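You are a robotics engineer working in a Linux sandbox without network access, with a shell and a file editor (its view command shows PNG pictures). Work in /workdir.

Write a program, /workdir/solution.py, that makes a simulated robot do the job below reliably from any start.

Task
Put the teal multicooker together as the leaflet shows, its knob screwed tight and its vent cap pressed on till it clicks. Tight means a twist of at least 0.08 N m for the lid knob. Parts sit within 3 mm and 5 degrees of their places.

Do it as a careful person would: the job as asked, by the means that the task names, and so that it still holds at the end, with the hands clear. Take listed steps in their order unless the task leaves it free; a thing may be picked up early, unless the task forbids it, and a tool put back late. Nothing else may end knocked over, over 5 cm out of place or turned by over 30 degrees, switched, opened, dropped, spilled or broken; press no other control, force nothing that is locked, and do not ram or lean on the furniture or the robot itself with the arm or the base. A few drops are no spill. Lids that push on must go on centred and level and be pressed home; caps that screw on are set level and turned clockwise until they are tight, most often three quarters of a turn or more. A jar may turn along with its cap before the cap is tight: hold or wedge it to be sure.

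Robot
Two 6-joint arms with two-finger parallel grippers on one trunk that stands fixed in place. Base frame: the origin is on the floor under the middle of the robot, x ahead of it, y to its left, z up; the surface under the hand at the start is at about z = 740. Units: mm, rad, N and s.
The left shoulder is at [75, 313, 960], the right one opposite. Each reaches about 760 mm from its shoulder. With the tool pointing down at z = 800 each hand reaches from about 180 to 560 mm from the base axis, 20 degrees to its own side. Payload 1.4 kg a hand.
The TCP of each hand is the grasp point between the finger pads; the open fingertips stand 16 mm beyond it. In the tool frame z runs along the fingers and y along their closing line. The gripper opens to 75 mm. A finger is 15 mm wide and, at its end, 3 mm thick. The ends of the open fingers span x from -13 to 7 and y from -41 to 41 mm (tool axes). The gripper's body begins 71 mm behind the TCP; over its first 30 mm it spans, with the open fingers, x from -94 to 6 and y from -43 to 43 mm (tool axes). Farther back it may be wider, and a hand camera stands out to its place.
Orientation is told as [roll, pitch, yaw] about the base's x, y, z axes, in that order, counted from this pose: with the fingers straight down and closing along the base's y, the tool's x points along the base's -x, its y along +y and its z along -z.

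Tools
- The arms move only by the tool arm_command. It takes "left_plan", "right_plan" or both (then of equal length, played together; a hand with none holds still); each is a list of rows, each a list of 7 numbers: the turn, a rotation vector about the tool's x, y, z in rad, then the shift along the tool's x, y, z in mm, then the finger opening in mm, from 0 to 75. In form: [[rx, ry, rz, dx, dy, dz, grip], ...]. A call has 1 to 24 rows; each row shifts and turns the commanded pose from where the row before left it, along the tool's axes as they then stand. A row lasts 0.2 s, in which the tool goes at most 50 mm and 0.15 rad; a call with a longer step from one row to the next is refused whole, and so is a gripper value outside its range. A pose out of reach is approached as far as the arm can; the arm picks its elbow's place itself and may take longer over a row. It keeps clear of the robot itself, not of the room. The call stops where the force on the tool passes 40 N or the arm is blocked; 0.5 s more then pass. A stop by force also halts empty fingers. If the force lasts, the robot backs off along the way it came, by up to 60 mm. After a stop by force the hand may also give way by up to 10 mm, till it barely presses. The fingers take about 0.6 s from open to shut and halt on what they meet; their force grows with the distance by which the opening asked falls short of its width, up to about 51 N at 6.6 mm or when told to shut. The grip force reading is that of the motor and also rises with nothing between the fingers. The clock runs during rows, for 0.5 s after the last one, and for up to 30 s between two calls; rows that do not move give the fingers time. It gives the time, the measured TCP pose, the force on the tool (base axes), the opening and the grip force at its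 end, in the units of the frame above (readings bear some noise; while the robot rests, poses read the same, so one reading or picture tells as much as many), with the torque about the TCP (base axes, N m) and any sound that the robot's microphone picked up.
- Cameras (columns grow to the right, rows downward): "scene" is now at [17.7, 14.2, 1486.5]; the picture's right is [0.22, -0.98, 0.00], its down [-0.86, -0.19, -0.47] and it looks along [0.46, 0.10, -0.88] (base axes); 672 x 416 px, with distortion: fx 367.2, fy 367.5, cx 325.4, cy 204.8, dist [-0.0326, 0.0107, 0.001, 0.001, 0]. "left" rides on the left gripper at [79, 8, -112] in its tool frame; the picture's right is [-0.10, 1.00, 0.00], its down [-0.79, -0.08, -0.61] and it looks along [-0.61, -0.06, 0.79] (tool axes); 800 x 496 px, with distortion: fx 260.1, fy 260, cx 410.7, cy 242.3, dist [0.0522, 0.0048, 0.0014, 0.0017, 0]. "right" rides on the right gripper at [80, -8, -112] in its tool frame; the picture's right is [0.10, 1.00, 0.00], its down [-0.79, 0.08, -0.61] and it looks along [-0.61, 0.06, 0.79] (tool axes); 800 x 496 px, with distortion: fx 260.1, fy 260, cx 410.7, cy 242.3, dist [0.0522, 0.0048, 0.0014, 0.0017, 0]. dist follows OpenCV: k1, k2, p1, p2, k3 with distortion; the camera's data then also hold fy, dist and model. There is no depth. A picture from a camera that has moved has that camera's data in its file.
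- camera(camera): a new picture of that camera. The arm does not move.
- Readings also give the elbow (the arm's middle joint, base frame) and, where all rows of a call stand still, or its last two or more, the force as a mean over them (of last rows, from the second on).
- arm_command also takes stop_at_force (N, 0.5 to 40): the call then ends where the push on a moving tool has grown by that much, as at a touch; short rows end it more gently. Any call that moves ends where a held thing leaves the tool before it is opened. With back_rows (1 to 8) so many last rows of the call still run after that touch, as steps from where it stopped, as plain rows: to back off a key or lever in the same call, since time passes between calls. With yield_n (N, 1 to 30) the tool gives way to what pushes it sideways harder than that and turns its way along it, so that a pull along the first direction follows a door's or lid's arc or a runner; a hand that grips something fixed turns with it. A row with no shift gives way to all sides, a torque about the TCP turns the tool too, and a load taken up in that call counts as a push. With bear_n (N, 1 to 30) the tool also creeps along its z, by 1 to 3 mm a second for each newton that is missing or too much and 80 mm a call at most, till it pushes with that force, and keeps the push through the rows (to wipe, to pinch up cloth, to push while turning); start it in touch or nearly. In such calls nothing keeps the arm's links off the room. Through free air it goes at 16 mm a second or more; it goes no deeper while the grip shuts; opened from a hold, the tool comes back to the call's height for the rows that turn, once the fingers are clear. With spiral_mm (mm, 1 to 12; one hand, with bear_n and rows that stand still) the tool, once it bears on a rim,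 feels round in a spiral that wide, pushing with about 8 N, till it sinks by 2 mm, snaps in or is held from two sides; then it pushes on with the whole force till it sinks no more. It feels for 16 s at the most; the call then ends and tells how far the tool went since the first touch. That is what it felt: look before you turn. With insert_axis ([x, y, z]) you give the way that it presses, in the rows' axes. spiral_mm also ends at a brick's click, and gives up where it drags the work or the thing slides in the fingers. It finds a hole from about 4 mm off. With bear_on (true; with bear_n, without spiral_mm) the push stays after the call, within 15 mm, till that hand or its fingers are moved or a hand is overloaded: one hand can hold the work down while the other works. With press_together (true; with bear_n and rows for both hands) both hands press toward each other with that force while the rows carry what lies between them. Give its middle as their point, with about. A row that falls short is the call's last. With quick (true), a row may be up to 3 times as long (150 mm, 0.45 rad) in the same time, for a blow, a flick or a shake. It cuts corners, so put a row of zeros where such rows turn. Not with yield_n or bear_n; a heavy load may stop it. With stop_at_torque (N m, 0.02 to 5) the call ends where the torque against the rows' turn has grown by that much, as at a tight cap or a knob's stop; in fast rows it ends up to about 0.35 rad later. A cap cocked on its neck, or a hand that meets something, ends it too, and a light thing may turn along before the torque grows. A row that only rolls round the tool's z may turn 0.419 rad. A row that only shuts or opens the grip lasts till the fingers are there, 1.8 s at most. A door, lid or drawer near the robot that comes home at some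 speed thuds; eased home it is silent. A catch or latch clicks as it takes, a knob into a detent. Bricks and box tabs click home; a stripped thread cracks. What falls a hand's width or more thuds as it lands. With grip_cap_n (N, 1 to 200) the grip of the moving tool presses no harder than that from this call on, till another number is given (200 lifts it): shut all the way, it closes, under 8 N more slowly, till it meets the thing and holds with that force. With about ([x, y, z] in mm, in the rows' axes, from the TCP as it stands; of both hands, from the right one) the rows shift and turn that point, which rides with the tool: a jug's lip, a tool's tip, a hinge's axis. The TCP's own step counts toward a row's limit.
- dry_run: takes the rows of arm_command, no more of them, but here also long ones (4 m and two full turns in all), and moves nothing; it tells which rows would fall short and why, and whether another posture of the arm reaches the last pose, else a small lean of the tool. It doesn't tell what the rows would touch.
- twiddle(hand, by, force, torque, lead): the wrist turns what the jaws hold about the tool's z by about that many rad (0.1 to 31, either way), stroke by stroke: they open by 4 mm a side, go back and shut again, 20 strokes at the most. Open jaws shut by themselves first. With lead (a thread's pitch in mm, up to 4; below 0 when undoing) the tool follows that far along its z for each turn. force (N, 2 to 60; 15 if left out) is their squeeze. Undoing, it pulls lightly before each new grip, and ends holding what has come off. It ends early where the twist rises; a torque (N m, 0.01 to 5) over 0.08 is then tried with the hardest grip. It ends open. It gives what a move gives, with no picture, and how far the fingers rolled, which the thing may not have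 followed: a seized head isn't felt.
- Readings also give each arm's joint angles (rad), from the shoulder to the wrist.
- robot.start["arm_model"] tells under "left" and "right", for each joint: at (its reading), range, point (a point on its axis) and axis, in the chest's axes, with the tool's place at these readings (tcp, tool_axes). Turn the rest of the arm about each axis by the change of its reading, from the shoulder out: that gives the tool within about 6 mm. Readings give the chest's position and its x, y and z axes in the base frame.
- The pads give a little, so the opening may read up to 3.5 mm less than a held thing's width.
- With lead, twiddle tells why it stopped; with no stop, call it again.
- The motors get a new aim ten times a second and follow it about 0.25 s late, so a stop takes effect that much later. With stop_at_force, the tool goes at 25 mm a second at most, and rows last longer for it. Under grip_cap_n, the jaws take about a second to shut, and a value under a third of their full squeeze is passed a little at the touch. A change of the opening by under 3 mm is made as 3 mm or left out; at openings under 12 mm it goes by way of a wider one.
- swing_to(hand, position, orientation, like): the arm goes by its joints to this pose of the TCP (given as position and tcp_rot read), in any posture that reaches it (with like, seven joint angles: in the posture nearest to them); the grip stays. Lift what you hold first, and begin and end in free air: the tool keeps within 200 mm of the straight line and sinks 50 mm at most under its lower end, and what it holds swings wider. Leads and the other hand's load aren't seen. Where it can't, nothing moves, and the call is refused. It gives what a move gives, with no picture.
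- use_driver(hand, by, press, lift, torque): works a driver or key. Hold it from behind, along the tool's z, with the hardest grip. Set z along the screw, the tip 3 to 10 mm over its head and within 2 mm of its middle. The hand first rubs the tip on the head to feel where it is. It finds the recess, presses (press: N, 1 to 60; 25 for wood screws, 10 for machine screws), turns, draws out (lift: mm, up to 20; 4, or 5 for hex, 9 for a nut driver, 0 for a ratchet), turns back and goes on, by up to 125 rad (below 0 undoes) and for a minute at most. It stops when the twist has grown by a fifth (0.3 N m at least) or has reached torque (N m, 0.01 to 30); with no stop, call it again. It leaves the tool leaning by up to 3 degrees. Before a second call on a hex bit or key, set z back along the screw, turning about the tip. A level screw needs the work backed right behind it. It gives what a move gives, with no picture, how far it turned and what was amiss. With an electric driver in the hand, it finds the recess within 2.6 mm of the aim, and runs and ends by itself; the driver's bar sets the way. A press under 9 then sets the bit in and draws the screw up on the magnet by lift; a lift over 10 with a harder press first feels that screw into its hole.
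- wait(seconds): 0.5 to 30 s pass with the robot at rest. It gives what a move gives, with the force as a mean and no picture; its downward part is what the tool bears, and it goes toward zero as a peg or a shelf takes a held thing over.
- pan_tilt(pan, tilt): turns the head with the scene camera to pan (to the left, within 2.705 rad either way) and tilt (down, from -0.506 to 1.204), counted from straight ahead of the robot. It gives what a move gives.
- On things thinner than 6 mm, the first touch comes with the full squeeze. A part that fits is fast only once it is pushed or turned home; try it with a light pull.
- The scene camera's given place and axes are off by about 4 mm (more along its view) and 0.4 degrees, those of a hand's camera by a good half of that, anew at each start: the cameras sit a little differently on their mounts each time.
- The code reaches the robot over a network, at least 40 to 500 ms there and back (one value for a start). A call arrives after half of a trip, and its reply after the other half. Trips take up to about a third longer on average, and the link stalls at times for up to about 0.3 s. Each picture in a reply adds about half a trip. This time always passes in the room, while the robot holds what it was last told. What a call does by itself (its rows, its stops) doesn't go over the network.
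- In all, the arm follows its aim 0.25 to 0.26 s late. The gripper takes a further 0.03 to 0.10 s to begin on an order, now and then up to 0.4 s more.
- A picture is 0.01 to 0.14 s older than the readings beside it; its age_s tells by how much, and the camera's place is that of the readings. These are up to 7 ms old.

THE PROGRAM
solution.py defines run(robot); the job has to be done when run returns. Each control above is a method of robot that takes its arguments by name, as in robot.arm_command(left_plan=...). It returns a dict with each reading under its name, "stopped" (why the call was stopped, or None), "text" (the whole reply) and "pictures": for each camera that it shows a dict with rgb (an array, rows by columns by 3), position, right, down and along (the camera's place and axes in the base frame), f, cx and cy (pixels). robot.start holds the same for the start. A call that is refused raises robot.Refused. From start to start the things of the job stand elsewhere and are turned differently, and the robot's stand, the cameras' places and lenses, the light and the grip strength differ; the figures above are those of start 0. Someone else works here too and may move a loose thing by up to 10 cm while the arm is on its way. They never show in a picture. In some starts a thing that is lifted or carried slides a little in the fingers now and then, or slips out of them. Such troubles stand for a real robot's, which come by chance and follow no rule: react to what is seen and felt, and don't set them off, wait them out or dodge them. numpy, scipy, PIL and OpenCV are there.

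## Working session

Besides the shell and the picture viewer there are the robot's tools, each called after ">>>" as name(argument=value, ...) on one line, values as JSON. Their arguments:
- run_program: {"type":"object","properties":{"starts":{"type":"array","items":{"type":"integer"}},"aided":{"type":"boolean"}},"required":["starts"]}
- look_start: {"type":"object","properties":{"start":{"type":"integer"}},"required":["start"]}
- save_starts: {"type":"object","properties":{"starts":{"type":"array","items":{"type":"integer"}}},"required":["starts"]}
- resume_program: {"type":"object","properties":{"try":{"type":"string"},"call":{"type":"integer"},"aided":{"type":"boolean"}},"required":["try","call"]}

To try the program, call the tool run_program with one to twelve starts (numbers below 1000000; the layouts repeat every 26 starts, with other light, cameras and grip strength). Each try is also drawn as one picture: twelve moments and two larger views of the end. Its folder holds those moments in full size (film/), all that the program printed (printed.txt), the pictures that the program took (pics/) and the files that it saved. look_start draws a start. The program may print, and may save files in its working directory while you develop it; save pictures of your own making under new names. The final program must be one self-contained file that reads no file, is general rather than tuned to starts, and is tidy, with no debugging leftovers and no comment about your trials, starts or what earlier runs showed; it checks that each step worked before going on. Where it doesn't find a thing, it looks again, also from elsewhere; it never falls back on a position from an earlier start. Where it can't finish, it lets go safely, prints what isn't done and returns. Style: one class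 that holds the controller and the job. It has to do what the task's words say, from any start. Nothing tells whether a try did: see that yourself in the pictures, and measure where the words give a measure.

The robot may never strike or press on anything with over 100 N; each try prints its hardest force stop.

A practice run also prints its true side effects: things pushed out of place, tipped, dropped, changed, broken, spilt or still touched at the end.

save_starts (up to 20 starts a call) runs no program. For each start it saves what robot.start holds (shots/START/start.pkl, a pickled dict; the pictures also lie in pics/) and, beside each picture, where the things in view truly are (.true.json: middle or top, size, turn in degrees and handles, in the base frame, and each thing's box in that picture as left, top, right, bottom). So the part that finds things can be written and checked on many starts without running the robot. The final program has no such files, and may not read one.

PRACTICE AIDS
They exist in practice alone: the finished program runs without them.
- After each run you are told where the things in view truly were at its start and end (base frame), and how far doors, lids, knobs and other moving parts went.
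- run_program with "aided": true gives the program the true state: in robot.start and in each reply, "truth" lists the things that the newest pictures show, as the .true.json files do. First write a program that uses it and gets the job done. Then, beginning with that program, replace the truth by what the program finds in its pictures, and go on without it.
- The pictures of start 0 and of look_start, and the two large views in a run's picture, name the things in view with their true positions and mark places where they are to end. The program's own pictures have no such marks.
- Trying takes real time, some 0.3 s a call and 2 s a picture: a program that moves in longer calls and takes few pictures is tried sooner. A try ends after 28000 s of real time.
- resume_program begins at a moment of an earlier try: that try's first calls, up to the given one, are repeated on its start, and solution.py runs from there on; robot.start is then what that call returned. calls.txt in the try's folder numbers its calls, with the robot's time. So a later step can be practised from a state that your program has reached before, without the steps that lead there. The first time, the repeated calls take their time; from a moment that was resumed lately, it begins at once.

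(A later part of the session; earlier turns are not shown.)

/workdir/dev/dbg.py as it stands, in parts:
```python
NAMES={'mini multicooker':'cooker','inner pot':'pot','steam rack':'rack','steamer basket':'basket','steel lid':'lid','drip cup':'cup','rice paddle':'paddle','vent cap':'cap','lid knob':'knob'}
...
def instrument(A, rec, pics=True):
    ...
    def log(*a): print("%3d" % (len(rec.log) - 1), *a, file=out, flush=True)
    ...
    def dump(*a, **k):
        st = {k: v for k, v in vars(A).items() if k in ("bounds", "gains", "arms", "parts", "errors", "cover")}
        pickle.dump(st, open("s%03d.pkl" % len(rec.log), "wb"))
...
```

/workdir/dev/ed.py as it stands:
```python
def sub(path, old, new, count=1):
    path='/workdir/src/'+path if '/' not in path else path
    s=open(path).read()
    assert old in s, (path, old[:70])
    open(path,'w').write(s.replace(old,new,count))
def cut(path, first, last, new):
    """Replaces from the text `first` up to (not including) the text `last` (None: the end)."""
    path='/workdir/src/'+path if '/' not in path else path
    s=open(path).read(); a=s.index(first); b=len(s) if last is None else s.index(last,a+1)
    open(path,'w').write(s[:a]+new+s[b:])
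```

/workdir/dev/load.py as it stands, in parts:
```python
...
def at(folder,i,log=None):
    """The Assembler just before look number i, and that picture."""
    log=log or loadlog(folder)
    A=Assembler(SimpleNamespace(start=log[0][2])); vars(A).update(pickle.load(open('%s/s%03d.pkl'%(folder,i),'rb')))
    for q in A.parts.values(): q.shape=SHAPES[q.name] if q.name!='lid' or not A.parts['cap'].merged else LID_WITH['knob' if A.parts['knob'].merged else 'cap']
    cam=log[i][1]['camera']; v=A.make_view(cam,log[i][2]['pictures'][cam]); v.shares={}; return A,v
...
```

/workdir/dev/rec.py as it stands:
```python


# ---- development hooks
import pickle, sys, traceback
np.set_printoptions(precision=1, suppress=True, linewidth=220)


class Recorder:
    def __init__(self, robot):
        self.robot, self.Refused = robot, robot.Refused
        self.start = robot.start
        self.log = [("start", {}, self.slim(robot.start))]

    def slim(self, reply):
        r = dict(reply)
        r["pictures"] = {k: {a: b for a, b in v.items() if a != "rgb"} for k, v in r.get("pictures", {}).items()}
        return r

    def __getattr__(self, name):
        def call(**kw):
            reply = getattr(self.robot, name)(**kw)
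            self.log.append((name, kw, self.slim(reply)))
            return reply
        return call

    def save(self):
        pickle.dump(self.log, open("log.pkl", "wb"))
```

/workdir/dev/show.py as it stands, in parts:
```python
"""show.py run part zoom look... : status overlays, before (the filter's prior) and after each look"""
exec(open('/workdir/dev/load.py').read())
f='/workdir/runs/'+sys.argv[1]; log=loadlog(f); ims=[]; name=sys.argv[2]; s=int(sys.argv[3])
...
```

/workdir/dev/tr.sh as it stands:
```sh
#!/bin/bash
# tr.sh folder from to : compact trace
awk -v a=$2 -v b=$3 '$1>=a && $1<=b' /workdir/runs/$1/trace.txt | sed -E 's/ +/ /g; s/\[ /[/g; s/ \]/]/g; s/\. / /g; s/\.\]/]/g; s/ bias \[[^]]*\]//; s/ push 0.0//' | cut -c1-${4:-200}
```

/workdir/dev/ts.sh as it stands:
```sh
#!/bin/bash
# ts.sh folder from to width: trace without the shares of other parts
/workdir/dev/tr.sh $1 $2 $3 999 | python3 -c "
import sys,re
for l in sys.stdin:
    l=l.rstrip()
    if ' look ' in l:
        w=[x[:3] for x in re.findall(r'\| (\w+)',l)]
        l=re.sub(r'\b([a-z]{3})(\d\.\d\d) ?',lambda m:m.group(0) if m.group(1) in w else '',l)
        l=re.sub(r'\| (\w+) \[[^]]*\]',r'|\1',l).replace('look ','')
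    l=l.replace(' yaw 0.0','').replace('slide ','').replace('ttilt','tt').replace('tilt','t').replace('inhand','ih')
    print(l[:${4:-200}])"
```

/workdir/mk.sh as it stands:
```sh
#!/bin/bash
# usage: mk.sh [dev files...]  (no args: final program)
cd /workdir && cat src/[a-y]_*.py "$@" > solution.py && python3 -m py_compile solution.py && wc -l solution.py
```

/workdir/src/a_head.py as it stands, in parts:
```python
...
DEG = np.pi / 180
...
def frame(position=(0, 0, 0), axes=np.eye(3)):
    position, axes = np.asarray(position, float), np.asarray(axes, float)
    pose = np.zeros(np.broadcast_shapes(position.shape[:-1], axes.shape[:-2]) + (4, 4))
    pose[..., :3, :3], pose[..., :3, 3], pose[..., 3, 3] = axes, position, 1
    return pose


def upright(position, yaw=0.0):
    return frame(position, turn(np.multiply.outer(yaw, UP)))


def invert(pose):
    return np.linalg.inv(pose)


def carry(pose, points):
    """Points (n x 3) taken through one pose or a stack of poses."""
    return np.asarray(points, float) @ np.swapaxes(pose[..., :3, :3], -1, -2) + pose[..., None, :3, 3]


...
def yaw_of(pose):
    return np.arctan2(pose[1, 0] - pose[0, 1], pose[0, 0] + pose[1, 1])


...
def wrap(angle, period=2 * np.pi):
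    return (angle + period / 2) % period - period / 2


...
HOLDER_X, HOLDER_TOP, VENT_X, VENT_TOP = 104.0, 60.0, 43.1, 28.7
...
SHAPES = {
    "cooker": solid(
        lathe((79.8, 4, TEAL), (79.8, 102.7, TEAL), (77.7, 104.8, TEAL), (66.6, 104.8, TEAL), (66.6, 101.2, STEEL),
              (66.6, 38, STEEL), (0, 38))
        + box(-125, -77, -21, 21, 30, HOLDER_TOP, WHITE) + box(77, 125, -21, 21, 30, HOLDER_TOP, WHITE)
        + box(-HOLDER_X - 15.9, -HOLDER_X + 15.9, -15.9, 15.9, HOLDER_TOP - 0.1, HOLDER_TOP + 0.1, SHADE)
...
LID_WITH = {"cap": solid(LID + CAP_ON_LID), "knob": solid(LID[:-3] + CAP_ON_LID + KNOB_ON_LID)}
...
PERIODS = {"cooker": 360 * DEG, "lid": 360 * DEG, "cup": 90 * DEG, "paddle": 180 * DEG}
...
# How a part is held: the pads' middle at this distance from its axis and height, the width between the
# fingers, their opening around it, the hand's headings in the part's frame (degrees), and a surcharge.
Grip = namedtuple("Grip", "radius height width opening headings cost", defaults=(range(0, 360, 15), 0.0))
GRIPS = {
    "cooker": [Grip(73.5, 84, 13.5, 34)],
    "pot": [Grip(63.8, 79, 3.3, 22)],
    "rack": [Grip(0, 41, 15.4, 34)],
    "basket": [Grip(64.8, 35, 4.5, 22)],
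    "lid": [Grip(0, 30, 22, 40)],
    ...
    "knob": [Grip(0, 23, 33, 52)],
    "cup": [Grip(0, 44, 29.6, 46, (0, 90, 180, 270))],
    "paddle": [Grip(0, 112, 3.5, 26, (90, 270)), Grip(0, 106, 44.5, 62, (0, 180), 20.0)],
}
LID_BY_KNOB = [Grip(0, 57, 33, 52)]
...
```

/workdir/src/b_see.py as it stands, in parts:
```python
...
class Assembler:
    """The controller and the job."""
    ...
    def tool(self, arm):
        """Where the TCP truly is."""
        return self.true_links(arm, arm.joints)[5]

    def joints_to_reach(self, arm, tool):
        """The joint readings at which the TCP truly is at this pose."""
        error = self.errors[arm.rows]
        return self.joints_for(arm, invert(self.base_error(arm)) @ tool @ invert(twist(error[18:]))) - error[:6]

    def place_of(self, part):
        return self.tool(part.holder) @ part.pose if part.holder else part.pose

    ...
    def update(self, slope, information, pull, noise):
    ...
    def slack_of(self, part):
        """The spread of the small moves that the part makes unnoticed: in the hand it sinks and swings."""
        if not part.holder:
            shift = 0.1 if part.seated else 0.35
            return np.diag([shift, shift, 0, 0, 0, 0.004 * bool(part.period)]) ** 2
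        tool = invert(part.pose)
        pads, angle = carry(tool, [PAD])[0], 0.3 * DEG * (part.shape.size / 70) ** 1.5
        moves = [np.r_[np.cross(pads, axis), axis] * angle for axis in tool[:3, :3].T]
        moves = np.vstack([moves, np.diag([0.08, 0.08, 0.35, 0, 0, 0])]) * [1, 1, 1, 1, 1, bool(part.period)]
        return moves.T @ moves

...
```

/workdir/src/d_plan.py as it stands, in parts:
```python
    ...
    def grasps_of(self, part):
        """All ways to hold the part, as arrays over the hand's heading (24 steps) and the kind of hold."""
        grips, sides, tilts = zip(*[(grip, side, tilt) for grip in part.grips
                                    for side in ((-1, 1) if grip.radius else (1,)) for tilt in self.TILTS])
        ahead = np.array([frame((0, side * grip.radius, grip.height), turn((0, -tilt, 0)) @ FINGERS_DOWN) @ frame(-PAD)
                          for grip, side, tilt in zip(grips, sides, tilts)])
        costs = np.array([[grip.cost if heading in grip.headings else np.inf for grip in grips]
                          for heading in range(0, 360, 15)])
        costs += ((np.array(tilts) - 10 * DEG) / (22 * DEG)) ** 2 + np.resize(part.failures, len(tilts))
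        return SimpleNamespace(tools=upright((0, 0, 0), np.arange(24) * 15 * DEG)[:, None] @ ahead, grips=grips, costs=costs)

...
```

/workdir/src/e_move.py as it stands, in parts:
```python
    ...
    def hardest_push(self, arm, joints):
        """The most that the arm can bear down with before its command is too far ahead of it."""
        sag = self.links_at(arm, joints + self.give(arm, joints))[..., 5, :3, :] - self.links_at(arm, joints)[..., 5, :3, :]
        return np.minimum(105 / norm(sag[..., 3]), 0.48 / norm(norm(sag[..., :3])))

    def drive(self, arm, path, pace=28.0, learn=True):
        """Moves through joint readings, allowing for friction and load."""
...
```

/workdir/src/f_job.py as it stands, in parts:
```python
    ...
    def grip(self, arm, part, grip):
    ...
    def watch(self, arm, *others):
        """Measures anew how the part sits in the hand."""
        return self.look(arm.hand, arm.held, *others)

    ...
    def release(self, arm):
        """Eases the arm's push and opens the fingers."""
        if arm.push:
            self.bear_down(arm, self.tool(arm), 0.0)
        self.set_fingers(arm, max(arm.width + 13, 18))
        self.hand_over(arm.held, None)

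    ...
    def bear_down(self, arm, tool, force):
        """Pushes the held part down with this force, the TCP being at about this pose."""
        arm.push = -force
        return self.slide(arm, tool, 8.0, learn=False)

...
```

View /workdir/v.png

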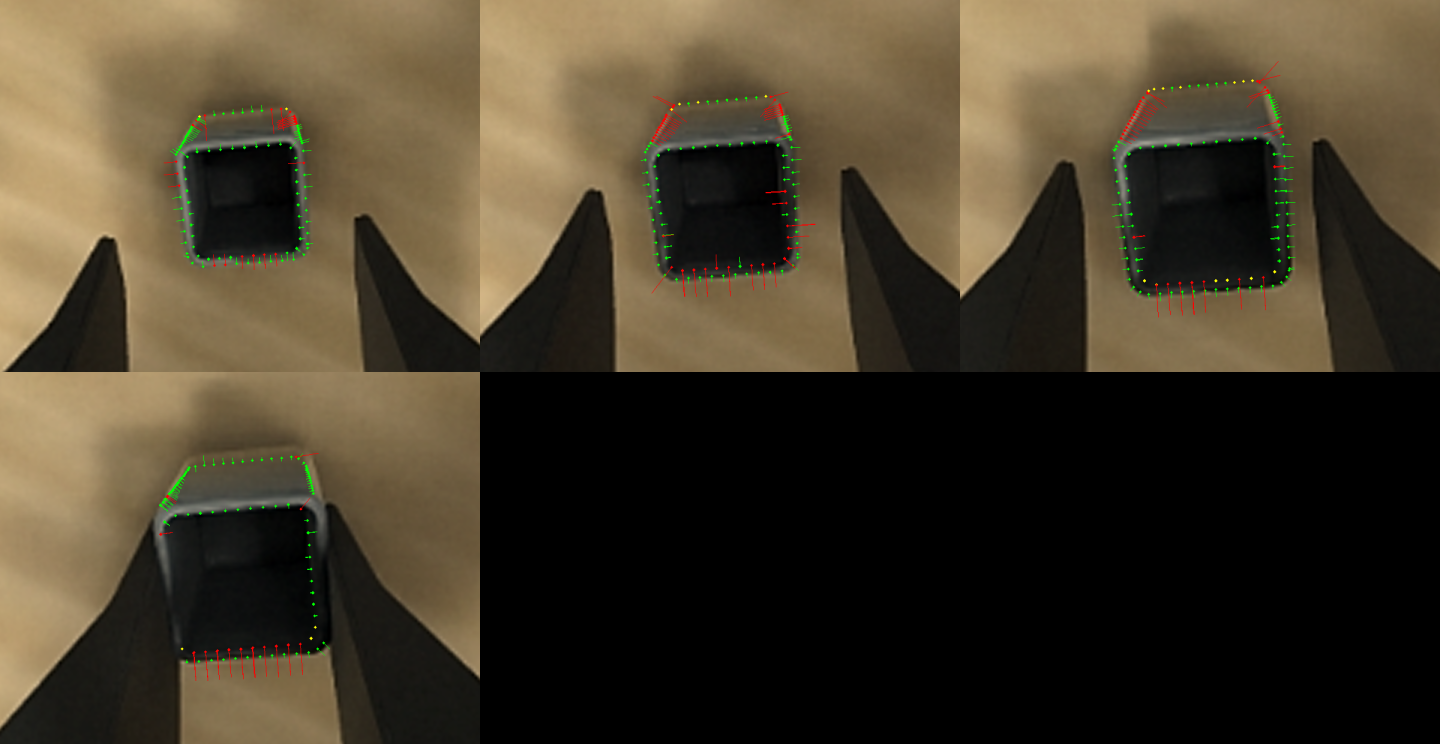

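```bash
cd /workdir && ls runs | tail -5; ls runs/016_start3 | grep -v -E '^(o|s)[0-9]+\.(jpg|pkl)$'; cat runs/016_start3/printed.txt | tail; du -sh runs; df -h /workdir | tail -1; head -c 1500 runs/016_start3/calls.txt
```

```text
014_start3
015_start3
015_start5
016_start3
016_start5
calls.txt
film
film.png
log.pkl
pics
printed.txt
solution.py
trace.txt
Setback: the paddle isn't where it was.
The multicooker is together.
1.1G	runs
/dev/vda        252G  2.7G   79G   4% /
1 1.3 s pan_tilt
2 4.9 s arm_command
3 8.3 s arm_command
4 8.4 s camera
5 31.1 s arm_command
6 31.3 s camera
7 33.8 s arm_command
8 34.6 s arm_command
9 35.5 s arm_command
10 35.6 s camera
11 37.5 s arm_command
12 38.4 s arm_command
13 38.5 s camera
14 40.0 s arm_command
15 40.9 s arm_command
16 41.7 s arm_command
17 43.0 s arm_command
18 43.1 s camera
19 45.6 s arm_command
20 46.4 s arm_command
21 46.5 s camera
22 52.1 s arm_command
23 52.2 s camera
24 54.2 s arm_command
25 55.0 s arm_command
26 55.9 s arm_command
27 56.7 s arm_command
28 57.6 s arm_command
29 58.4 s arm_command
30 60.1 s arm_command
31 61.4 s arm_command
32 63.0 s arm_command
33 63.2 s camera
34 69.2 s arm_command
35 69.3 s camera
36 74.1 s arm_command
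37 74.3 s camera
38 76.7 s arm_command
39 76.8 s camera
40 78.7 s arm_command
41 78.8 s camera
42 80.6 s arm_command
43 81.5 s arm_command
44 82.7 s arm_command
45 82.9 s camera
46 84.5 s arm_command
47 85.3 s arm_command
48 85.5 s camera
49 93.2 s arm_command
50 93.3 s camera
51 94.8 s arm_command
52 95.6 s arm_command
53 95.7 s camera
54 97.5 s arm_command
55 98.4 s arm_command
56 99.2 s arm_command
57 100.2 s arm_command
58 101.1 s arm_command
59 102.5 s arm_command
60 103.8 s arm_command
61 105.0 s arm_command
62 106.2 s arm_command
63 107.1 s arm_command
64 107.9 s arm_command
65 108.0 s camera
66 109.9 s arm_command
67 111.4 s arm_command
68 111.5 s camera
69 117.3 s arm_command
70 117.5 s camera
71 123.0 s arm_command
72 123.1 s camera
73 125.0 s arm_c
```

```bash
cd /workdir && cat > /tmp/e.py <<'EOF'
exec(open('/workdir/dev/ed.py').read())
sub('a_head.py','''# fingers, their opening around it, the hand's headings in the part's frame (degrees), and a surcharge.
Grip = namedtuple("Grip", "radius height width opening headings cost", defaults=(range(0, 360, 15), 0.0))''',
'''# fingers, their opening around it, the hand's headings in the part's frame and its best tilt (degrees), and a
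# surcharge.
Grip = namedtuple("Grip", "radius height width opening headings tilt cost", defaults=(range(0, 360, 15), 10, 0.0))''')
sub('a_head.py','Grip(0, 44, 29.6, 46, (0, 90, 180, 270))','Grip(0, 44, 29.6, 46, (0, 90, 180, 270), 35)')
sub('a_head.py','Grip(0, 106, 44.5, 62, (0, 180), 20.0)','Grip(0, 106, 44.5, 62, (0, 180), cost=20.0)')
sub('d_plan.py','''        costs += ((np.array(tilts) - 10 * DEG) / (22 * DEG)) ** 2 + np.resize(part.failures, len(tilts))''',
'''        costs += ((np.array(tilts) / DEG - [grip.tilt for grip in grips]) / 22) ** 2 + np.resize(part.failures, len(tilts))''')
sub('b_see.py','''0.3 * DEG * (part.shape.size / 70) ** 1.5''','''0.3 * DEG * (part.shape.size / 70) ** 2''')
EOF
python3 /tmp/e.py
cat > dev/p10.py <<'EOF'


def endcheck(A, rec):
    T = {NAMES[t["name"]]: t for t in rec.camera(camera="scene").get("truth", []) if t["name"] in NAMES}
    if "cooker" not in T: return
    T = {**A.T, **T}
    c = T["cooker"]; C = upright(c["centre"], c["yaw"] * DEG) @ frame((0, 2.5, 0))
    want = dict(pot=(0, 822), rack=(0, 808), basket=(0, 870), lid=(0, 909), cap=(VENT_X, 913), knob=(0, 935), cup=(-HOLDER_X, 801), paddle=(HOLDER_X, 842))
    o = "END"
    for n, (x, z) in want.items():
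        if n in T:
            t = T[n]; d = carry(invert(C), [t["centre"]])[0]
            o += " %s[%.1f %+d%s%s]" % (n[:3], np.hypot(d[0] - x, d[1]), t["centre"][2] - z, " y%+d" % (wrap((t["yaw"] - c["yaw"]) * DEG, PERIODS[n]) / DEG) if n in PERIODS else "", " t%s" % t["tilt"] if t.get("tilt") else "")
    A.log(o, "time %.0f" % rec.log[-1][2]["time"])


def run(robot):
    rec = Recorder(robot)
    A = Assembler(rec); instrument(A, rec)
    try:
        A.run()
        endcheck(A, rec)
    finally:
        rec.save()
EOF
./mk.sh dev/rec.py dev/dbg.py dev/p10.py; rm -rf runs/00*_start*/pics runs/01[0-4]*/o*.jpg
```

```text
1876 solution.py
```

>>> run_program(starts=[0,1,2,4], aided=true)

```text
start 0: the program crashed; ended at 8 s after 3 calls; force stops 0; side effects: none; picture: runs/017_start0/film.png
truly, at the start (base frame, mm): mini multicooker middle [416.0, 121.0, 792.0], turned -3.0 degrees; inner pot middle [370.0, 354.0, 782.0], turned -100.0 degrees; steam rack middle [579.0, -87.0, 765.0], turned -85.0 degrees; steamer basket middle [560.0, 358.0, 763.0], turned -98.0 degrees; steel lid middle [369.0, -225.0, 763.0], turned 4.0 degrees; drip cup middle [535.0, 501.0, 766.0], turned -135.0 degrees; rice paddle middle [420.0, 481.0, 807.0], turned -163.0 degrees; vent cap middle [545.0, -249.0, 749.0], turned 138.0 degrees; lid knob middle [391.0, -70.0, 755.0], turned 120.0 degrees; rice cooker plug middle [574.0, 770.0, 963.0], turned 90.0 degrees
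truly, at the end (base frame, mm): mini multicooker middle [416.0, 121.0, 792.0], turned -3.0 degrees; inner pot middle [370.0, 354.0, 782.0], turned -100.0 degrees; steam rack middle [579.0, -87.0, 765.0], turned -85.0 degrees; steamer basket middle [560.0, 358.0, 763.0], turned -98.0 degrees; steel lid middle [369.0, -225.0, 763.0], turned 4.0 degrees; drip cup middle [535.0, 501.0, 766.0], turned -135.0 degrees; rice paddle middle [420.0, 481.0, 807.0], turned -163.0 degrees; vent cap middle [545.0, -249.0, 749.0], turned 138.0 degrees; lid knob middle [391.0, -70.0, 755.0], turned 120.0 degrees
Traceback (most recent call last):
  File "solution.py", line 1873, in run
    A.run()
    ~~~~~^^
  File "solution.py", line 1757, in run
    while steps and self.complete(steps[0][1]):
                    ~~~~~~~~~~~~~^^^^^^^^^^^^^
  File "solution.py", line 1730, in complete
    if step():
       ~~~~^^
  File "solution.py", line 1605, in stand_cooker
    self.survey(cooker)
    ~~~~~~~~~~~^^^^^^^^
  File "solution.py", line 1397, in survey
    view = self.look("scene")
  File "solution.py", line 1799, in g
    if before: before(*a, **k)
               ~~~~~~^^^^^^^^^
  File "solution.py", line 1833, in dump
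    pickle.dump(st, open("s%03d.pkl" % len(rec.log), "wb"))
    ~~~~~~~~~~~^^^^^^^^^^^^^^^^^^^^^^^^^^^^^^^^^^^^^^^^^^^^
_pickle.PicklingError: Can't pickle <class '<run_path>.Grip'>: import of module '<run_path>' failed

start 1: the program crashed; ended at 8 s after 3 calls; force stops 0; side effects: none; picture: runs/017_start1/film.png
truly, at the start (base frame, mm): mini multicooker middle [500.0, 148.0, 792.0], turned 4.0 degrees; inner pot middle [425.0, 359.0, 782.0], turned -77.0 degrees; steam rack middle [635.0, -114.0, 765.0], turned -106.0 degrees; steamer basket middle [619.0, 361.0, 763.0], turned -35.0 degrees; steel lid middle [461.0, -156.0, 763.0], turned -16.0 degrees; drip cup middle [375.0, 493.0, 766.0], turned -80.0 degrees; rice paddle middle [443.0, 542.0, 807.0], turned 55.0 degrees; vent cap middle [680.0, 1.0, 749.0], turned 158.0 degrees; lid knob middle [514.0, -349.0, 755.0], turned -16.0 degrees
truly, at the end (base frame, mm): mini multicooker middle [500.0, 148.0, 792.0], turned 4.0 degrees; inner pot middle [425.0, 359.0, 782.0], turned -77.0 degrees; steam rack middle [635.0, -114.0, 765.0], turned -106.0 degrees; steamer basket middle [619.0, 361.0, 763.0], turned -35.0 degrees; steel lid middle [461.0, -156.0, 763.0], turned -16.0 degrees; drip cup middle [375.0, 493.0, 766.0], turned -80.0 degrees; rice paddle middle [443.0, 542.0, 807.0], turned 55.0 degrees; vent cap middle [680.0, 1.0, 749.0], turned 158.0 degrees; lid knob middle [514.0, -349.0, 755.0], turned -16.0 degrees
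Traceback (most recent call last):
  File "solution.py", line 1873, in run
    A.run()
    ~~~~~^^
  File "solution.py", line 1757, in run
    while steps and self.complete(steps[0][1]):
                    ~~~~~~~~~~~~~^^^^^^^^^^^^^
  File "solution.py", line 1730, in complete
    if step():
       ~~~~^^
  File "solution.py", line 1605, in stand_cooker
    self.survey(cooker)
    ~~~~~~~~~~~^^^^^^^^
  File "solution.py", line 1397, in survey
    view = self.look("scene")
  File "solution.py", line 1799, in g
    if before: before(*a, **k)
               ~~~~~~^^^^^^^^^
  File "solution.py", line 1833, in dump
    pickle.dump(st, open("s%03d.pkl" % len(rec.log), "wb"))
    ~~~~~~~~~~~^^^^^^^^^^^^^^^^^^^^^^^^^^^^^^^^^^^^^^^^^^^^
_pickle.PicklingError: Can't pickle <class '<run_path>.Grip'>: import of module '<run_path>' failed

start 2: the program crashed; ended at 9 s after 3 calls; force stops 0; side effects: none; picture: runs/017_start2/film.png
truly, at the start (base frame, mm): mini multicooker middle [387.0, 113.0, 792.0], turned 103.0 degrees; inner pot middle [364.0, 380.0, 782.0], turned -87.0 degrees; steam rack middle [581.0, 27.0, 765.0], turned -179.0 degrees; steamer basket middle [573.0, 352.0, 763.0], turned -89.0 degrees; steel lid middle [354.0, -171.0, 763.0], turned -17.0 degrees; drip cup middle [504.0, 500.0, 766.0], turned -60.0 degrees; rice paddle middle [363.0, 546.0, 807.0], turned 37.0 degrees; vent cap middle [508.0, -81.0, 749.0], turned 34.0 degrees; lid knob middle [550.0, -196.0, 755.0], turned -1.0 degrees
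truly, at the end (base frame, mm): mini multicooker middle [387.0, 113.0, 792.0], turned 103.0 degrees; inner pot middle [364.0, 380.0, 782.0], turned -87.0 degrees; steam rack middle [581.0, 27.0, 765.0], turned -179.0 degrees; steamer basket middle [573.0, 352.0, 763.0], turned -89.0 degrees; steel lid middle [354.0, -171.0, 763.0], turned -17.0 degrees; drip cup middle [504.0, 500.0, 766.0], turned -60.0 degrees; rice paddle middle [363.0, 546.0, 807.0], turned 37.0 degrees; vent cap middle [508.0, -81.0, 749.0], turned 34.0 degrees; lid knob middle [550.0, -196.0, 755.0], turned -1.0 degrees
Traceback (most recent call last):
  File "solution.py", line 1873, in run
    A.run()
    ~~~~~^^
  File "solution.py", line 1757, in run
    while steps and self.complete(steps[0][1]):
                    ~~~~~~~~~~~~~^^^^^^^^^^^^^
  File "solution.py", line 1730, in complete
    if step():
       ~~~~^^
  File "solution.py", line 1605, in stand_cooker
    self.survey(cooker)
    ~~~~~~~~~~~^^^^^^^^
  File "solution.py", line 1397, in survey
    view = self.look("scene")
  File "solution.py", line 1799, in g
    if before: before(*a, **k)
               ~~~~~~^^^^^^^^^
  File "solution.py", line 1833, in dump
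    pickle.dump(st, open("s%03d.pkl" % len(rec.log), "wb"))
    ~~~~~~~~~~~^^^^^^^^^^^^^^^^^^^^^^^^^^^^^^^^^^^^^^^^^^^^
_pickle.PicklingError: Can't pickle <class '<run_path>.Grip'>: import of module '<run_path>' failed

start 4: the program crashed; ended at 9 s after 3 calls; force stops 0; side effects: none; picture: runs/017_start4/film.png
truly, at the start (base frame, mm): mini multicooker middle [473.0, 136.0, 792.0], turned -10.0 degrees; inner pot middle [377.0, 373.0, 782.0], turned 8.0 degrees; steam rack middle [565.0, -176.0, 765.0], turned 76.0 degrees; steamer basket middle [559.0, 351.0, 763.0], turned -81.0 degrees; steel lid middle [371.0, -119.0, 763.0], turned 97.0 degrees; drip cup middle [437.0, 559.0, 766.0], turned 102.0 degrees; rice paddle middle [521.0, 559.0, 807.0], turned -94.0 degrees; vent cap middle [446.0, -257.0, 749.0], turned 84.0 degrees; lid knob middle [511.0, -332.0, 755.0], turned 2.0 degrees; rice cooker plug middle [574.0, 770.0, 963.0], turned 90.0 degrees
truly, at the end (base frame, mm): mini multicooker middle [473.0, 136.0, 792.0], turned -10.0 degrees; inner pot middle [377.0, 373.0, 782.0], turned 8.0 degrees; steam rack middle [565.0, -176.0, 765.0], turned 76.0 degrees; steamer basket middle [559.0, 351.0, 763.0], turned -81.0 degrees; steel lid middle [371.0, -119.0, 763.0], turned 97.0 degrees; drip cup middle [437.0, 559.0, 766.0], turned 102.0 degrees; rice paddle middle [521.0, 559.0, 807.0], turned -94.0 degrees; vent cap middle [446.0, -257.0, 749.0], turned 84.0 degrees; lid knob middle [511.0, -332.0, 755.0], turned 2.0 degrees
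Traceback (most recent call last):
  File "solution.py", line 1873, in run
    A.run()
    ~~~~~^^
  File "solution.py", line 1757, in run
    while steps and self.complete(steps[0][1]):
                    ~~~~~~~~~~~~~^^^^^^^^^^^^^
  File "solution.py", line 1730, in complete
    if step():
       ~~~~^^
  File "solution.py", line 1605, in stand_cooker
    self.survey(cooker)
    ~~~~~~~~~~~^^^^^^^^
  File "solution.py", line 1397, in survey
    view = self.look("scene")
  File "solution.py", line 1799, in g
    if before: before(*a, **k)
               ~~~~~~^^^^^^^^^
  File "solution.py", line 1833, in dump
    pickle.dump(st, open("s%03d.pkl" % len(rec.log), "wb"))
    ~~~~~~~~~~~^^^^^^^^^^^^^^^^^^^^^^^^^^^^^^^^^^^^^^^^^^^^
_pickle.PicklingError: Can't pickle <class '<run_path>.Grip'>: import of module '<run_path>' failed
```

```bash
cd /workdir && cat > /tmp/e.py <<'EOF'
exec(open('/workdir/dev/ed.py').read())
sub('/workdir/dev/dbg.py','''        pickle.dump(st, open("s%03d.pkl" % len(rec.log), "wb"))''','''        kept = {n: (p.grips, p.shape) for n, p in A.parts.items()}
        for p in A.parts.values(): p.grips = p.shape = None
        pickle.dump(st, open("s%03d.pkl" % len(rec.log), "wb"))
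        for n, p in A.parts.items(): p.grips, p.shape = kept[n]''')
sub('/workdir/dev/load.py',"    for q in A.parts.values(): q.shape=","    for q in A.parts.values(): q.grips=LID_BY_KNOB if q.name=='lid' and A.parts['knob'].merged else GRIPS[q.name]\n    for q in A.parts.values(): q.shape=")
EOF
python3 /tmp/e.py; ./mk.sh dev/rec.py dev/dbg.py dev/p10.py; rm -rf runs/017*
```

```text
1879 solution.py
```

>>> run_program(starts=[0], aided=true)

```text
start 0: the program crashed; ended at 698 s after 461 calls; force stops 0; side effects: none; picture: runs/018_start0/film.png
truly, at the start (base frame, mm): mini multicooker middle [416.0, 121.0, 792.0], turned -3.0 degrees; inner pot middle [370.0, 354.0, 782.0], turned -100.0 degrees; steam rack middle [579.0, -87.0, 765.0], turned -85.0 degrees; steamer basket middle [560.0, 358.0, 763.0], turned -98.0 degrees; steel lid middle [369.0, -225.0, 763.0], turned 4.0 degrees; drip cup middle [535.0, 501.0, 766.0], turned -135.0 degrees; rice paddle middle [420.0, 481.0, 807.0], turned -163.0 degrees; vent cap middle [545.0, -249.0, 749.0], turned 138.0 degrees; lid knob middle [391.0, -70.0, 755.0], turned 120.0 degrees; rice cooker plug middle [574.0, 770.0, 963.0], turned 90.0 degrees
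truly, at the end (base frame, mm): mini multicooker middle [416.0, 121.0, 792.0], turned -3.0 degrees; inner pot middle [417.0, 122.0, 822.0], turned -166.0 degrees; steamer basket middle [417.0, 124.0, 870.0], turned -151.0 degrees; steel lid middle [417.0, 125.0, 909.0], turned -2.0 degrees; drip cup middle [313.0, 128.0, 801.0], turned 177.0 degrees; rice paddle middle [521.0, 118.0, 842.0], turned -3.0 degrees; vent cap middle [460.0, 123.0, 913.0], turned -179.0 degrees; lid knob middle [417.0, 125.0, 935.0], turned 148.0 degrees
The multicooker is together.
Traceback (most recent call last):
  File "solution.py", line 1877, in run
    endcheck(A, rec)
    ~~~~~~~~^^^^^^^^
  File "solution.py", line 1869, in endcheck
    A.log(o, "time %.0f" % rec.log[-1][2]["time"])
                           ~~~~~~~~~~~~~~^^^^^^^^
KeyError: 'time'
```

```bash
cd /workdir && sed -i 's/A.log(o, "time %.0f" % rec.log\[-1\]\[2\]\["time"\])/A.log(o)/' dev/p10.py; grep -E "TAKE|INSERT|STAND|TURNED|RECOVER|FORGET|TEXT" runs/018_start0/trace.txt | sed -E 's/ +/ /g' | cut -c1-190
```

```text
 5 TAKE pot left cost 4.4 heading 0 kind 0 tilt 8 spot None yaw 300 t 18
 16 INSERT pot
 40 TAKE rack right cost 4.8 heading 15 kind 0 tilt 32 spot None yaw 30 t 27
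 53 INSERT rack
 73 TAKE basket left cost 2.9 heading 45 kind 1 tilt 16 spot None yaw 315 t 34
 85 INSERT basket
106 TAKE lid left cost 4.5 heading 315 kind 0 tilt 40 spot None yaw 0 t 44
121 INSERT lid
138 TAKE cap right cost 6.6 heading 0 kind 0 tilt 40 spot None yaw 45 t 53
150 INSERT cap
166 TAKE cap left cost 4.0 heading 315 kind 0 tilt 16 spot None yaw 0 t 58
179 TEXT None ['heard: snap']
185 TAKE knob left cost 2.5 heading 315 kind 0 tilt 24 spot None yaw 30 t 62
198 INSERT knob
213 TAKE knob left cost 5.3 heading 15 kind 0 tilt 24 spot None yaw -135 t 66
223 TURNED -135 lag [ 1.7 -4.8 2.8 0.1 2.9 -17.7] [-0.08, 0.34, 0.04] 
227 TAKE knob left cost 5.3 heading 150 kind 0 tilt 24 spot None yaw -135 t 68
238 TURNED -135 lag [ -5.5 1.6 -6.6 14.9 2. -30.9] [-0.06, 0.43, 0.03] 
242 TAKE knob left cost 5.3 heading 285 kind 0 tilt 16 spot None yaw -135 t 71
253 TURNED -135 lag [ 0.8 -4.4 2.3 -3.2 -2.1 -7.8] [0.06, 0.36, 0.05] 
257 TAKE knob left cost 5.3 heading 60 kind 0 tilt 24 spot None yaw -135 t 73
267 TURNED -135 lag [ -2.6 2.7 -8.7 14.5 -1. -24.1] [-0.19, 0.24, 0.03] 
271 TAKE knob left cost 5.3 heading 195 kind 0 tilt 24 spot None yaw -150 t 75
283 TURNED -150 lag [ 4.3 2. -7.2 12. 0.3 -22.2] [0.15, 0.44, 0.06] 
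287 TAKE knob left cost 5.3 heading 345 kind 0 tilt 24 spot None yaw -150 t 77
298 TURNED -150 lag [ -5. -1.5 -1.7 8.1 3.2 -28. ] [-0.07, 0.24, 0.03] 
302 TAKE knob left cost 5.3 heading 135 kind 0 tilt 24 spot None yaw -150 t 79
314 TURNED -150 lag [ -0. -1. -1.1 4. 6.2 -17.5] [-0.1, 0.23, 0.06] 
318 TAKE knob left cost 5.3 heading 285 kind 0 tilt 24 spot None yaw -150 t 81
329 TURNED -150 lag [ -3.4 -5.5 5. 0. 3. -21.1] [-0.17, 0.06, 0.06] 
333 TAKE knob left cost 5.3 heading 75 kind 0 tilt 24 spot None yaw -150 t 83
345 TURNED -150 lag [ -1.5 -2.8 0.3 1.9 3.6 -10.3] [-0.02, 0.32, 0.05] 
349 TAKE knob left cost 5.3 heading 225 kind 0 tilt 24 spot None yaw -150 t 85
359 TURNED -150 lag [ 2.4 -1.1 -2.2 4.3 -2.2 -18.6] [0.09, 0.19, 0.11] 
363 TAKE knob left cost 11.5 heading 315 kind 0 tilt 16 spot None yaw -45 t 87
372 TURNED -45 lag [ -2.3 2.6 -8.9 13.8 9.4 -39.9] [0.11, -0.01, 0.25] 
376 TAKE lid left cost 16.4 heading 0 kind 0 tilt 16 spot None yaw 30 t 90
392 TAKE cup left cost 14.3 heading 0 kind 0 tilt 32 spot None yaw 0 t 92
404 INSERT cup
426 TAKE paddle left cost 11.2 heading 90 kind 0 tilt 46 spot None yaw 180 t 101
441 INSERT paddle
```

View /workdir/runs/018_start0/film.png

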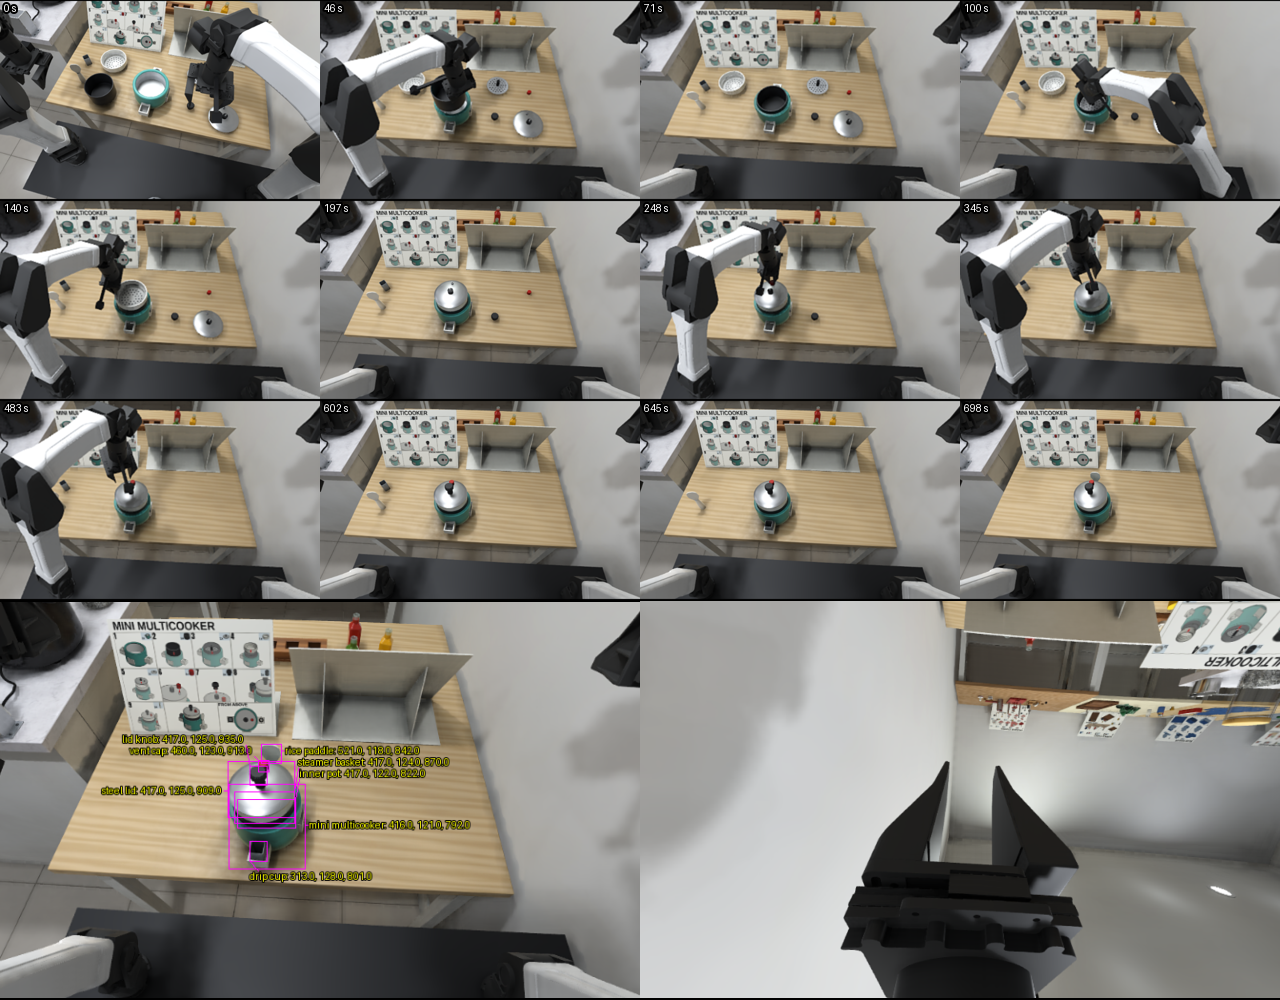

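```bash
cd /workdir && cat dev/p9.py | head -30; dev/ts.sh 018_start0 359 392 170
```

```text
def screw(self, arm):
    knob, lid = arm.held, self.parts["lid"]
    self.watch(arm, lid)
    for stroke in range(14):
        if stroke:
            move = self.best_stroke(knob, upright(knob.pose[:3, 3], yaw_of(knob.pose)), self.bodies_but(knob))
            arm, grasps = move.arm, self.grasps_of(knob)
            grip, grasp = grasps.grips[move.grasp[1]], grasps.tools[move.grasp]
            arm.opening = grip.opening
            self.log("STROKE", arm.hand, move.cost, move.grasp)
            self.travel(arm, self.joints_to_reach(arm, shifted(knob.pose @ grasp, 25 * UP)))
            self.look(arm.hand, knob, lid)
            self.settle(arm, knob.pose @ grasp, 1.0)
            self.grip(arm, knob, grip)
        place = upright(self.place_of(knob)[:3, 3], yaw_of(self.place_of(knob)))
        arm.push = -5.0
        path = self.joints_to_reach(arm, place @ upright((0, 0, 0), -np.arange(0, 91, 10) * DEG) @ invert(knob.pose))
        path = path[np.cumprod(np.isfinite(self.strain(arm, path))) > 0]
        self.drive(arm, path[:1], 8.0, learn=False); self.log("READY", self.robot.log[-1][2][arm.hand + "_torque"])
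        self.drive(arm, path, 20.0, learn=False)
        self.log("TURNED", len(path), "lag", (path[-1] - arm.joints) * 1000, self.robot.log[-1][2][arm.hand + "_torque"], self.rel(knob))
        self.let_go(arm, None)
        self.measure_yaw(self.look(arm.hand, lid, knob), lid)
        T = self.T; self.log("AFTER", self.rel(knob), self.rel(lid), "true", T["knob"]["foot_top_z"], T["lid"]["foot_top_z"], T["knob"]["yaw"], T["lid"]["yaw"])
Assembler.screw = screw

def run(robot):
    rec = Recorder(robot)
359 TURNED -150 lag [2.4 -1.1 -2.2 4.3 -2.2 -18.6] [0.09, 0.19, 0.11]
359 LETGO
360 l miss [-0.1 -1.2 0.8] push -0.0 off [-0.5 -0.2 -0] t 0.8
361 fingers 45.8 45.8
363 left coo0.81 lid0.86 kno0.96 |cooker ERR [6.4 0.8 2.4] tt 0 dyaw 0 |lid off [0.4 0.1 0.1] t 0.1 yaw -1.2 ERR [6 1.3 0.5] tt 0 dyaw -0 |knob off [-0.1 -0.2 -0.1] t 0.1
363 TAKE knob left cost 11.5 heading 315 kind 0 t 16 spot None yaw -45 t 87
364 travel left [43.4 45.3 127.7 121.9 153.3 30.4]
365 left kno0.92 |knob off [-0.1 0.1 0] t 0.1 ERR [5.9 1.4 0.5] tt 0
366 l miss [-0.8 -0 0.6] push -0.0
367 left kno0.92 |knob off [-0.1 0 -0] t 0.1 ERR [5.6 1 0.4] tt 0
368 l miss [-0.5 0.7 0.9] push -0.0
369 fingers 0 32.8
370 left kno0.91 |knob off [-0.1 0.1 0.1] t 0.2 ih [5.1 0.2 32] [0 0.1 -0] ERR [5.6 0.5 0.6] tt 0
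371 l miss [-0 0.7 -1] push -12.0 off [-0.1 0.9 -0.9] t 0.3
372 TURNED -45 lag [-2.3 2.6 -8.9 13.8 9.4 -39.9] [0.11, -0.01, 0.25]
372 LETGO
373 l miss [-0.2 -1.8 1] push -0.0 off [-0.1 -2.6 -0] t 0.3
374 fingers 45.8 45.8
376 left coo0.83 lid0.73 kno0.94 |cooker ERR [6.3 0.8 2.4] tt 0 dyaw 0 |lid off [-0.2 -0.5 0.1] t 0.1 yaw -1.6 ERR [5.4 0.8 0.5] tt 0 dyaw 31 |knob off [0.4 -0.9 -0.7] t 
376 TAKE lid left cost 16.4 heading 0 kind 0 t 16 spot None yaw 30 t 90
377 travel left [42.8 45.2 127.9 121.2 167.3 -19]
378 left lid0.94 |lid off [-0.2 -1 0.1] t 0.1 yaw -33.8 ERR [5.6 0.3 9.5] tt 0 dyaw -1
379 l miss [0.3 0.4 2.2] push -0.0
380 left lid0.94 |lid off [-0.3 -1.1 0.1] t 0.1 yaw -33.8 ERR [5.6 0 9.5] tt 0 dyaw -1
381 l miss [-0.3 0.1 -0.1] push -0.0
382 fingers 0 32.8
383 left lid0.93 |lid off [-0.1 -0.4 0.2] t 0.1 yaw -33.9 ih [14 0.3 63.8] [-0 -0 -0.1] ERR [5.9 0.9 9.6] tt 0 dyaw -1
384 l miss [0.3 -0.8 -2.2] push 1.0 off [0.1 0.7 0.3] t 0.1 yaw -33.8
385 l miss [0 0.8 -0.9] push 1.0 off [-0.2 2.2 1.6] t 0.2 yaw -0.1
386 l miss [-0.3 0.5 -0.5] push 1.0 off [-0.5 1.9 2] t 0.1 yaw 0.2
387 l miss [-0.4 0.4 3] push -0.0 off [-0.6 1.9 -0] t 0.1 yaw 0.2
387 LETGO
388 fingers 45.8 45.7
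390 left coo0.62 lid0.95 bas0.99 |cooker ERR [6.6 0.6 2.4] tt 0 dyaw 0 |basket off [0.5 -0.5 0.3] t 0.2 ERR [6 -0.6 0.5] tt 0 |lid off [-0.2 1.3 -0] t 0.2 yaw 0.6 ERR [5.
392 scene 
392 TAKE cup left cost 14.3 heading 0 kind 0 t 32 spot None yaw 0 t 92
```

```bash
cd /workdir && cat > dev/resume.py <<'EOF'


def restore(robot, folder, i):
    """The Assembler as it was just before look i of an earlier try (resume at call i - 1)."""
    rec = Recorder(robot)
    log = pickle.load(open("/workdir/runs/%s/log.pkl" % folder, "rb"))
    A = Assembler(SimpleNamespace(start=log[0][2])); A.robot = rec
    vars(A).update(pickle.load(open("/workdir/runs/%s/s%03d.pkl" % (folder, i), "rb")))
    for q in A.parts.values():
        q.grips = LID_BY_KNOB if q.name == "lid" and A.parts["knob"].merged else GRIPS[q.name]
        q.shape = SHAPES[q.name] if q.name != "lid" or not A.parts["cap"].merged else LID_WITH["knob" if A.parts["knob"].merged else "cap"]
    rec.log = [("start", {}, log[0][2])] + [("x", {}, {"pictures": {}})] * (i - 1)
    instrument(A, rec); A.h0 = np.eye(3); A.searched = True
    return A, rec
EOF
cat > dev/p11.py <<'EOF'


def run(robot):
    A, rec = restore(robot, "018_start0", 370)
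    arm, knob, lid = A.arms["left"], A.parts["knob"], A.parts["lid"]
    A.watch(arm)
    print("hardest", A.hardest_push(arm, arm.joints))
    for push in (12, 16, 20, 25, 30):
        place = upright(A.place_of(knob)[:3, 3], yaw_of(A.place_of(knob)))
        A.bear_down(arm, A.tool(arm), push)
        tools = place @ upright((0, 0, 0), np.linspace(0, -22 * DEG, 6)) @ invert(knob.pose)
        ok = A.drive(arm, A.joints_to_reach(arm, tools), 22.0, learn=False)
        r = rec.log[-1][2]
        T = {t["name"]: t for t in rec.camera(camera="left")["truth"]}
        print(push, ok, r["left_torque"], r["left_wrist_force"], repr(A.heard), [(n[-6:], T[n]["yaw"]) for n in ("lid knob", "steel lid", "steamer basket", "inner pot", "mini multicooker") if n in T])
    A.release(arm)
EOF
./mk.sh dev/rec.py dev/dbg.py dev/resume.py dev/p11.py
```

```text
1885 solution.py
```

>>> resume_program(try="018_start0", call=369, aided=true)

```text
start 0: the program ran to its end; ended at 593 s after 18 calls; force stops 0; side effects: none; picture: runs/019_start0/film.png
truly, at the start (base frame, mm): mini multicooker middle [416.0, 121.0, 792.0], turned -3.0 degrees; inner pot middle [370.0, 354.0, 782.0], turned -100.0 degrees; steam rack middle [579.0, -87.0, 765.0], turned -85.0 degrees; steamer basket middle [560.0, 358.0, 763.0], turned -98.0 degrees; steel lid middle [369.0, -225.0, 763.0], turned 4.0 degrees; drip cup middle [535.0, 501.0, 766.0], turned -135.0 degrees; rice paddle middle [420.0, 481.0, 807.0], turned -163.0 degrees; vent cap middle [545.0, -249.0, 749.0], turned 138.0 degrees; lid knob middle [391.0, -70.0, 755.0], turned 120.0 degrees; rice cooker plug middle [574.0, 770.0, 963.0], turned 90.0 degrees
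truly, at the end (base frame, mm): mini multicooker middle [416.0, 121.0, 792.0], turned -3.0 degrees; inner pot middle [418.0, 124.0, 822.0], turned 161.0 degrees; steamer basket middle [419.0, 123.0, 870.0], turned 163.0 degrees; steel lid middle [420.0, 123.0, 909.0], turned -82.0 degrees; drip cup middle [535.0, 501.0, 766.0], turned -135.0 degrees; vent cap middle [426.0, 81.0, 913.0], turned 101.0 degrees; lid knob middle [420.0, 123.0, 935.0], turned 68.0 degrees; leaflet middle [785.0, 348.0, 873.0], turned -88.0 degrees
hardest 37.92129033718342
12 True [0.06, -0.1, 0.23] [-1.3, -0.7, 11.0] '' [('d knob', 136.0), ('el lid', -13.0), ('basket', -146.0), ('er pot', -167.0), ('cooker', -3.0)]
16 True [0.03, -0.21, 0.39] [-4.3, 0.4, 12.7] '' [('d knob', 117.0), ('el lid', -32.0), ('basket', -165.0), ('er pot', 174.0), ('cooker', -3.0)]
20 True [-0.34, -0.37, 0.38] [-3.8, 0.3, 17.3] '' [('d knob', 98.0), ('el lid', -51.0), ('basket', -170.0), ('er pot', 173.0), ('cooker', -3.0)]
25 True [-0.23, -0.45, 0.53] [-3.1, 0.9, 22.7] '' [('d knob', 81.0), ('el lid', -69.0), ('basket', 175.0), ('er pot', 161.0), ('cooker', -3.0)]
30 True [-0.04, -0.12, 0.69] [-3.9, -0.7, 26.0] '' [('d knob', 68.0), ('el lid', -81.0), ('basket', 163.0), ('er pot', 161.0), ('cooker', -3.0)]
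```

```bash
cd /workdir && ./mk.sh dev/rec.py dev/dbg.py dev/p10.py; cat > dev/sum.sh <<'EOF'
#!/bin/bash
# sum.sh run-number: setbacks and end check of each start
for d in /workdir/runs/$1_start*; do echo "== $(basename $d) $(wc -l < $d/calls.txt) calls, $(grep -c STAND $d/trace.txt) stands"; grep -hE "RECOVER|END|TEXT" $d/trace.txt | grep -v "heard: snap" | sed -E 's/ +/ /g' | cut -c1-${2:-170} | head -${3:-12}; tail -1 $d/printed.txt | grep -v together | cut -c1-100; done
EOF
chmod +x dev/sum.sh
```

```text
1879 solution.py
```

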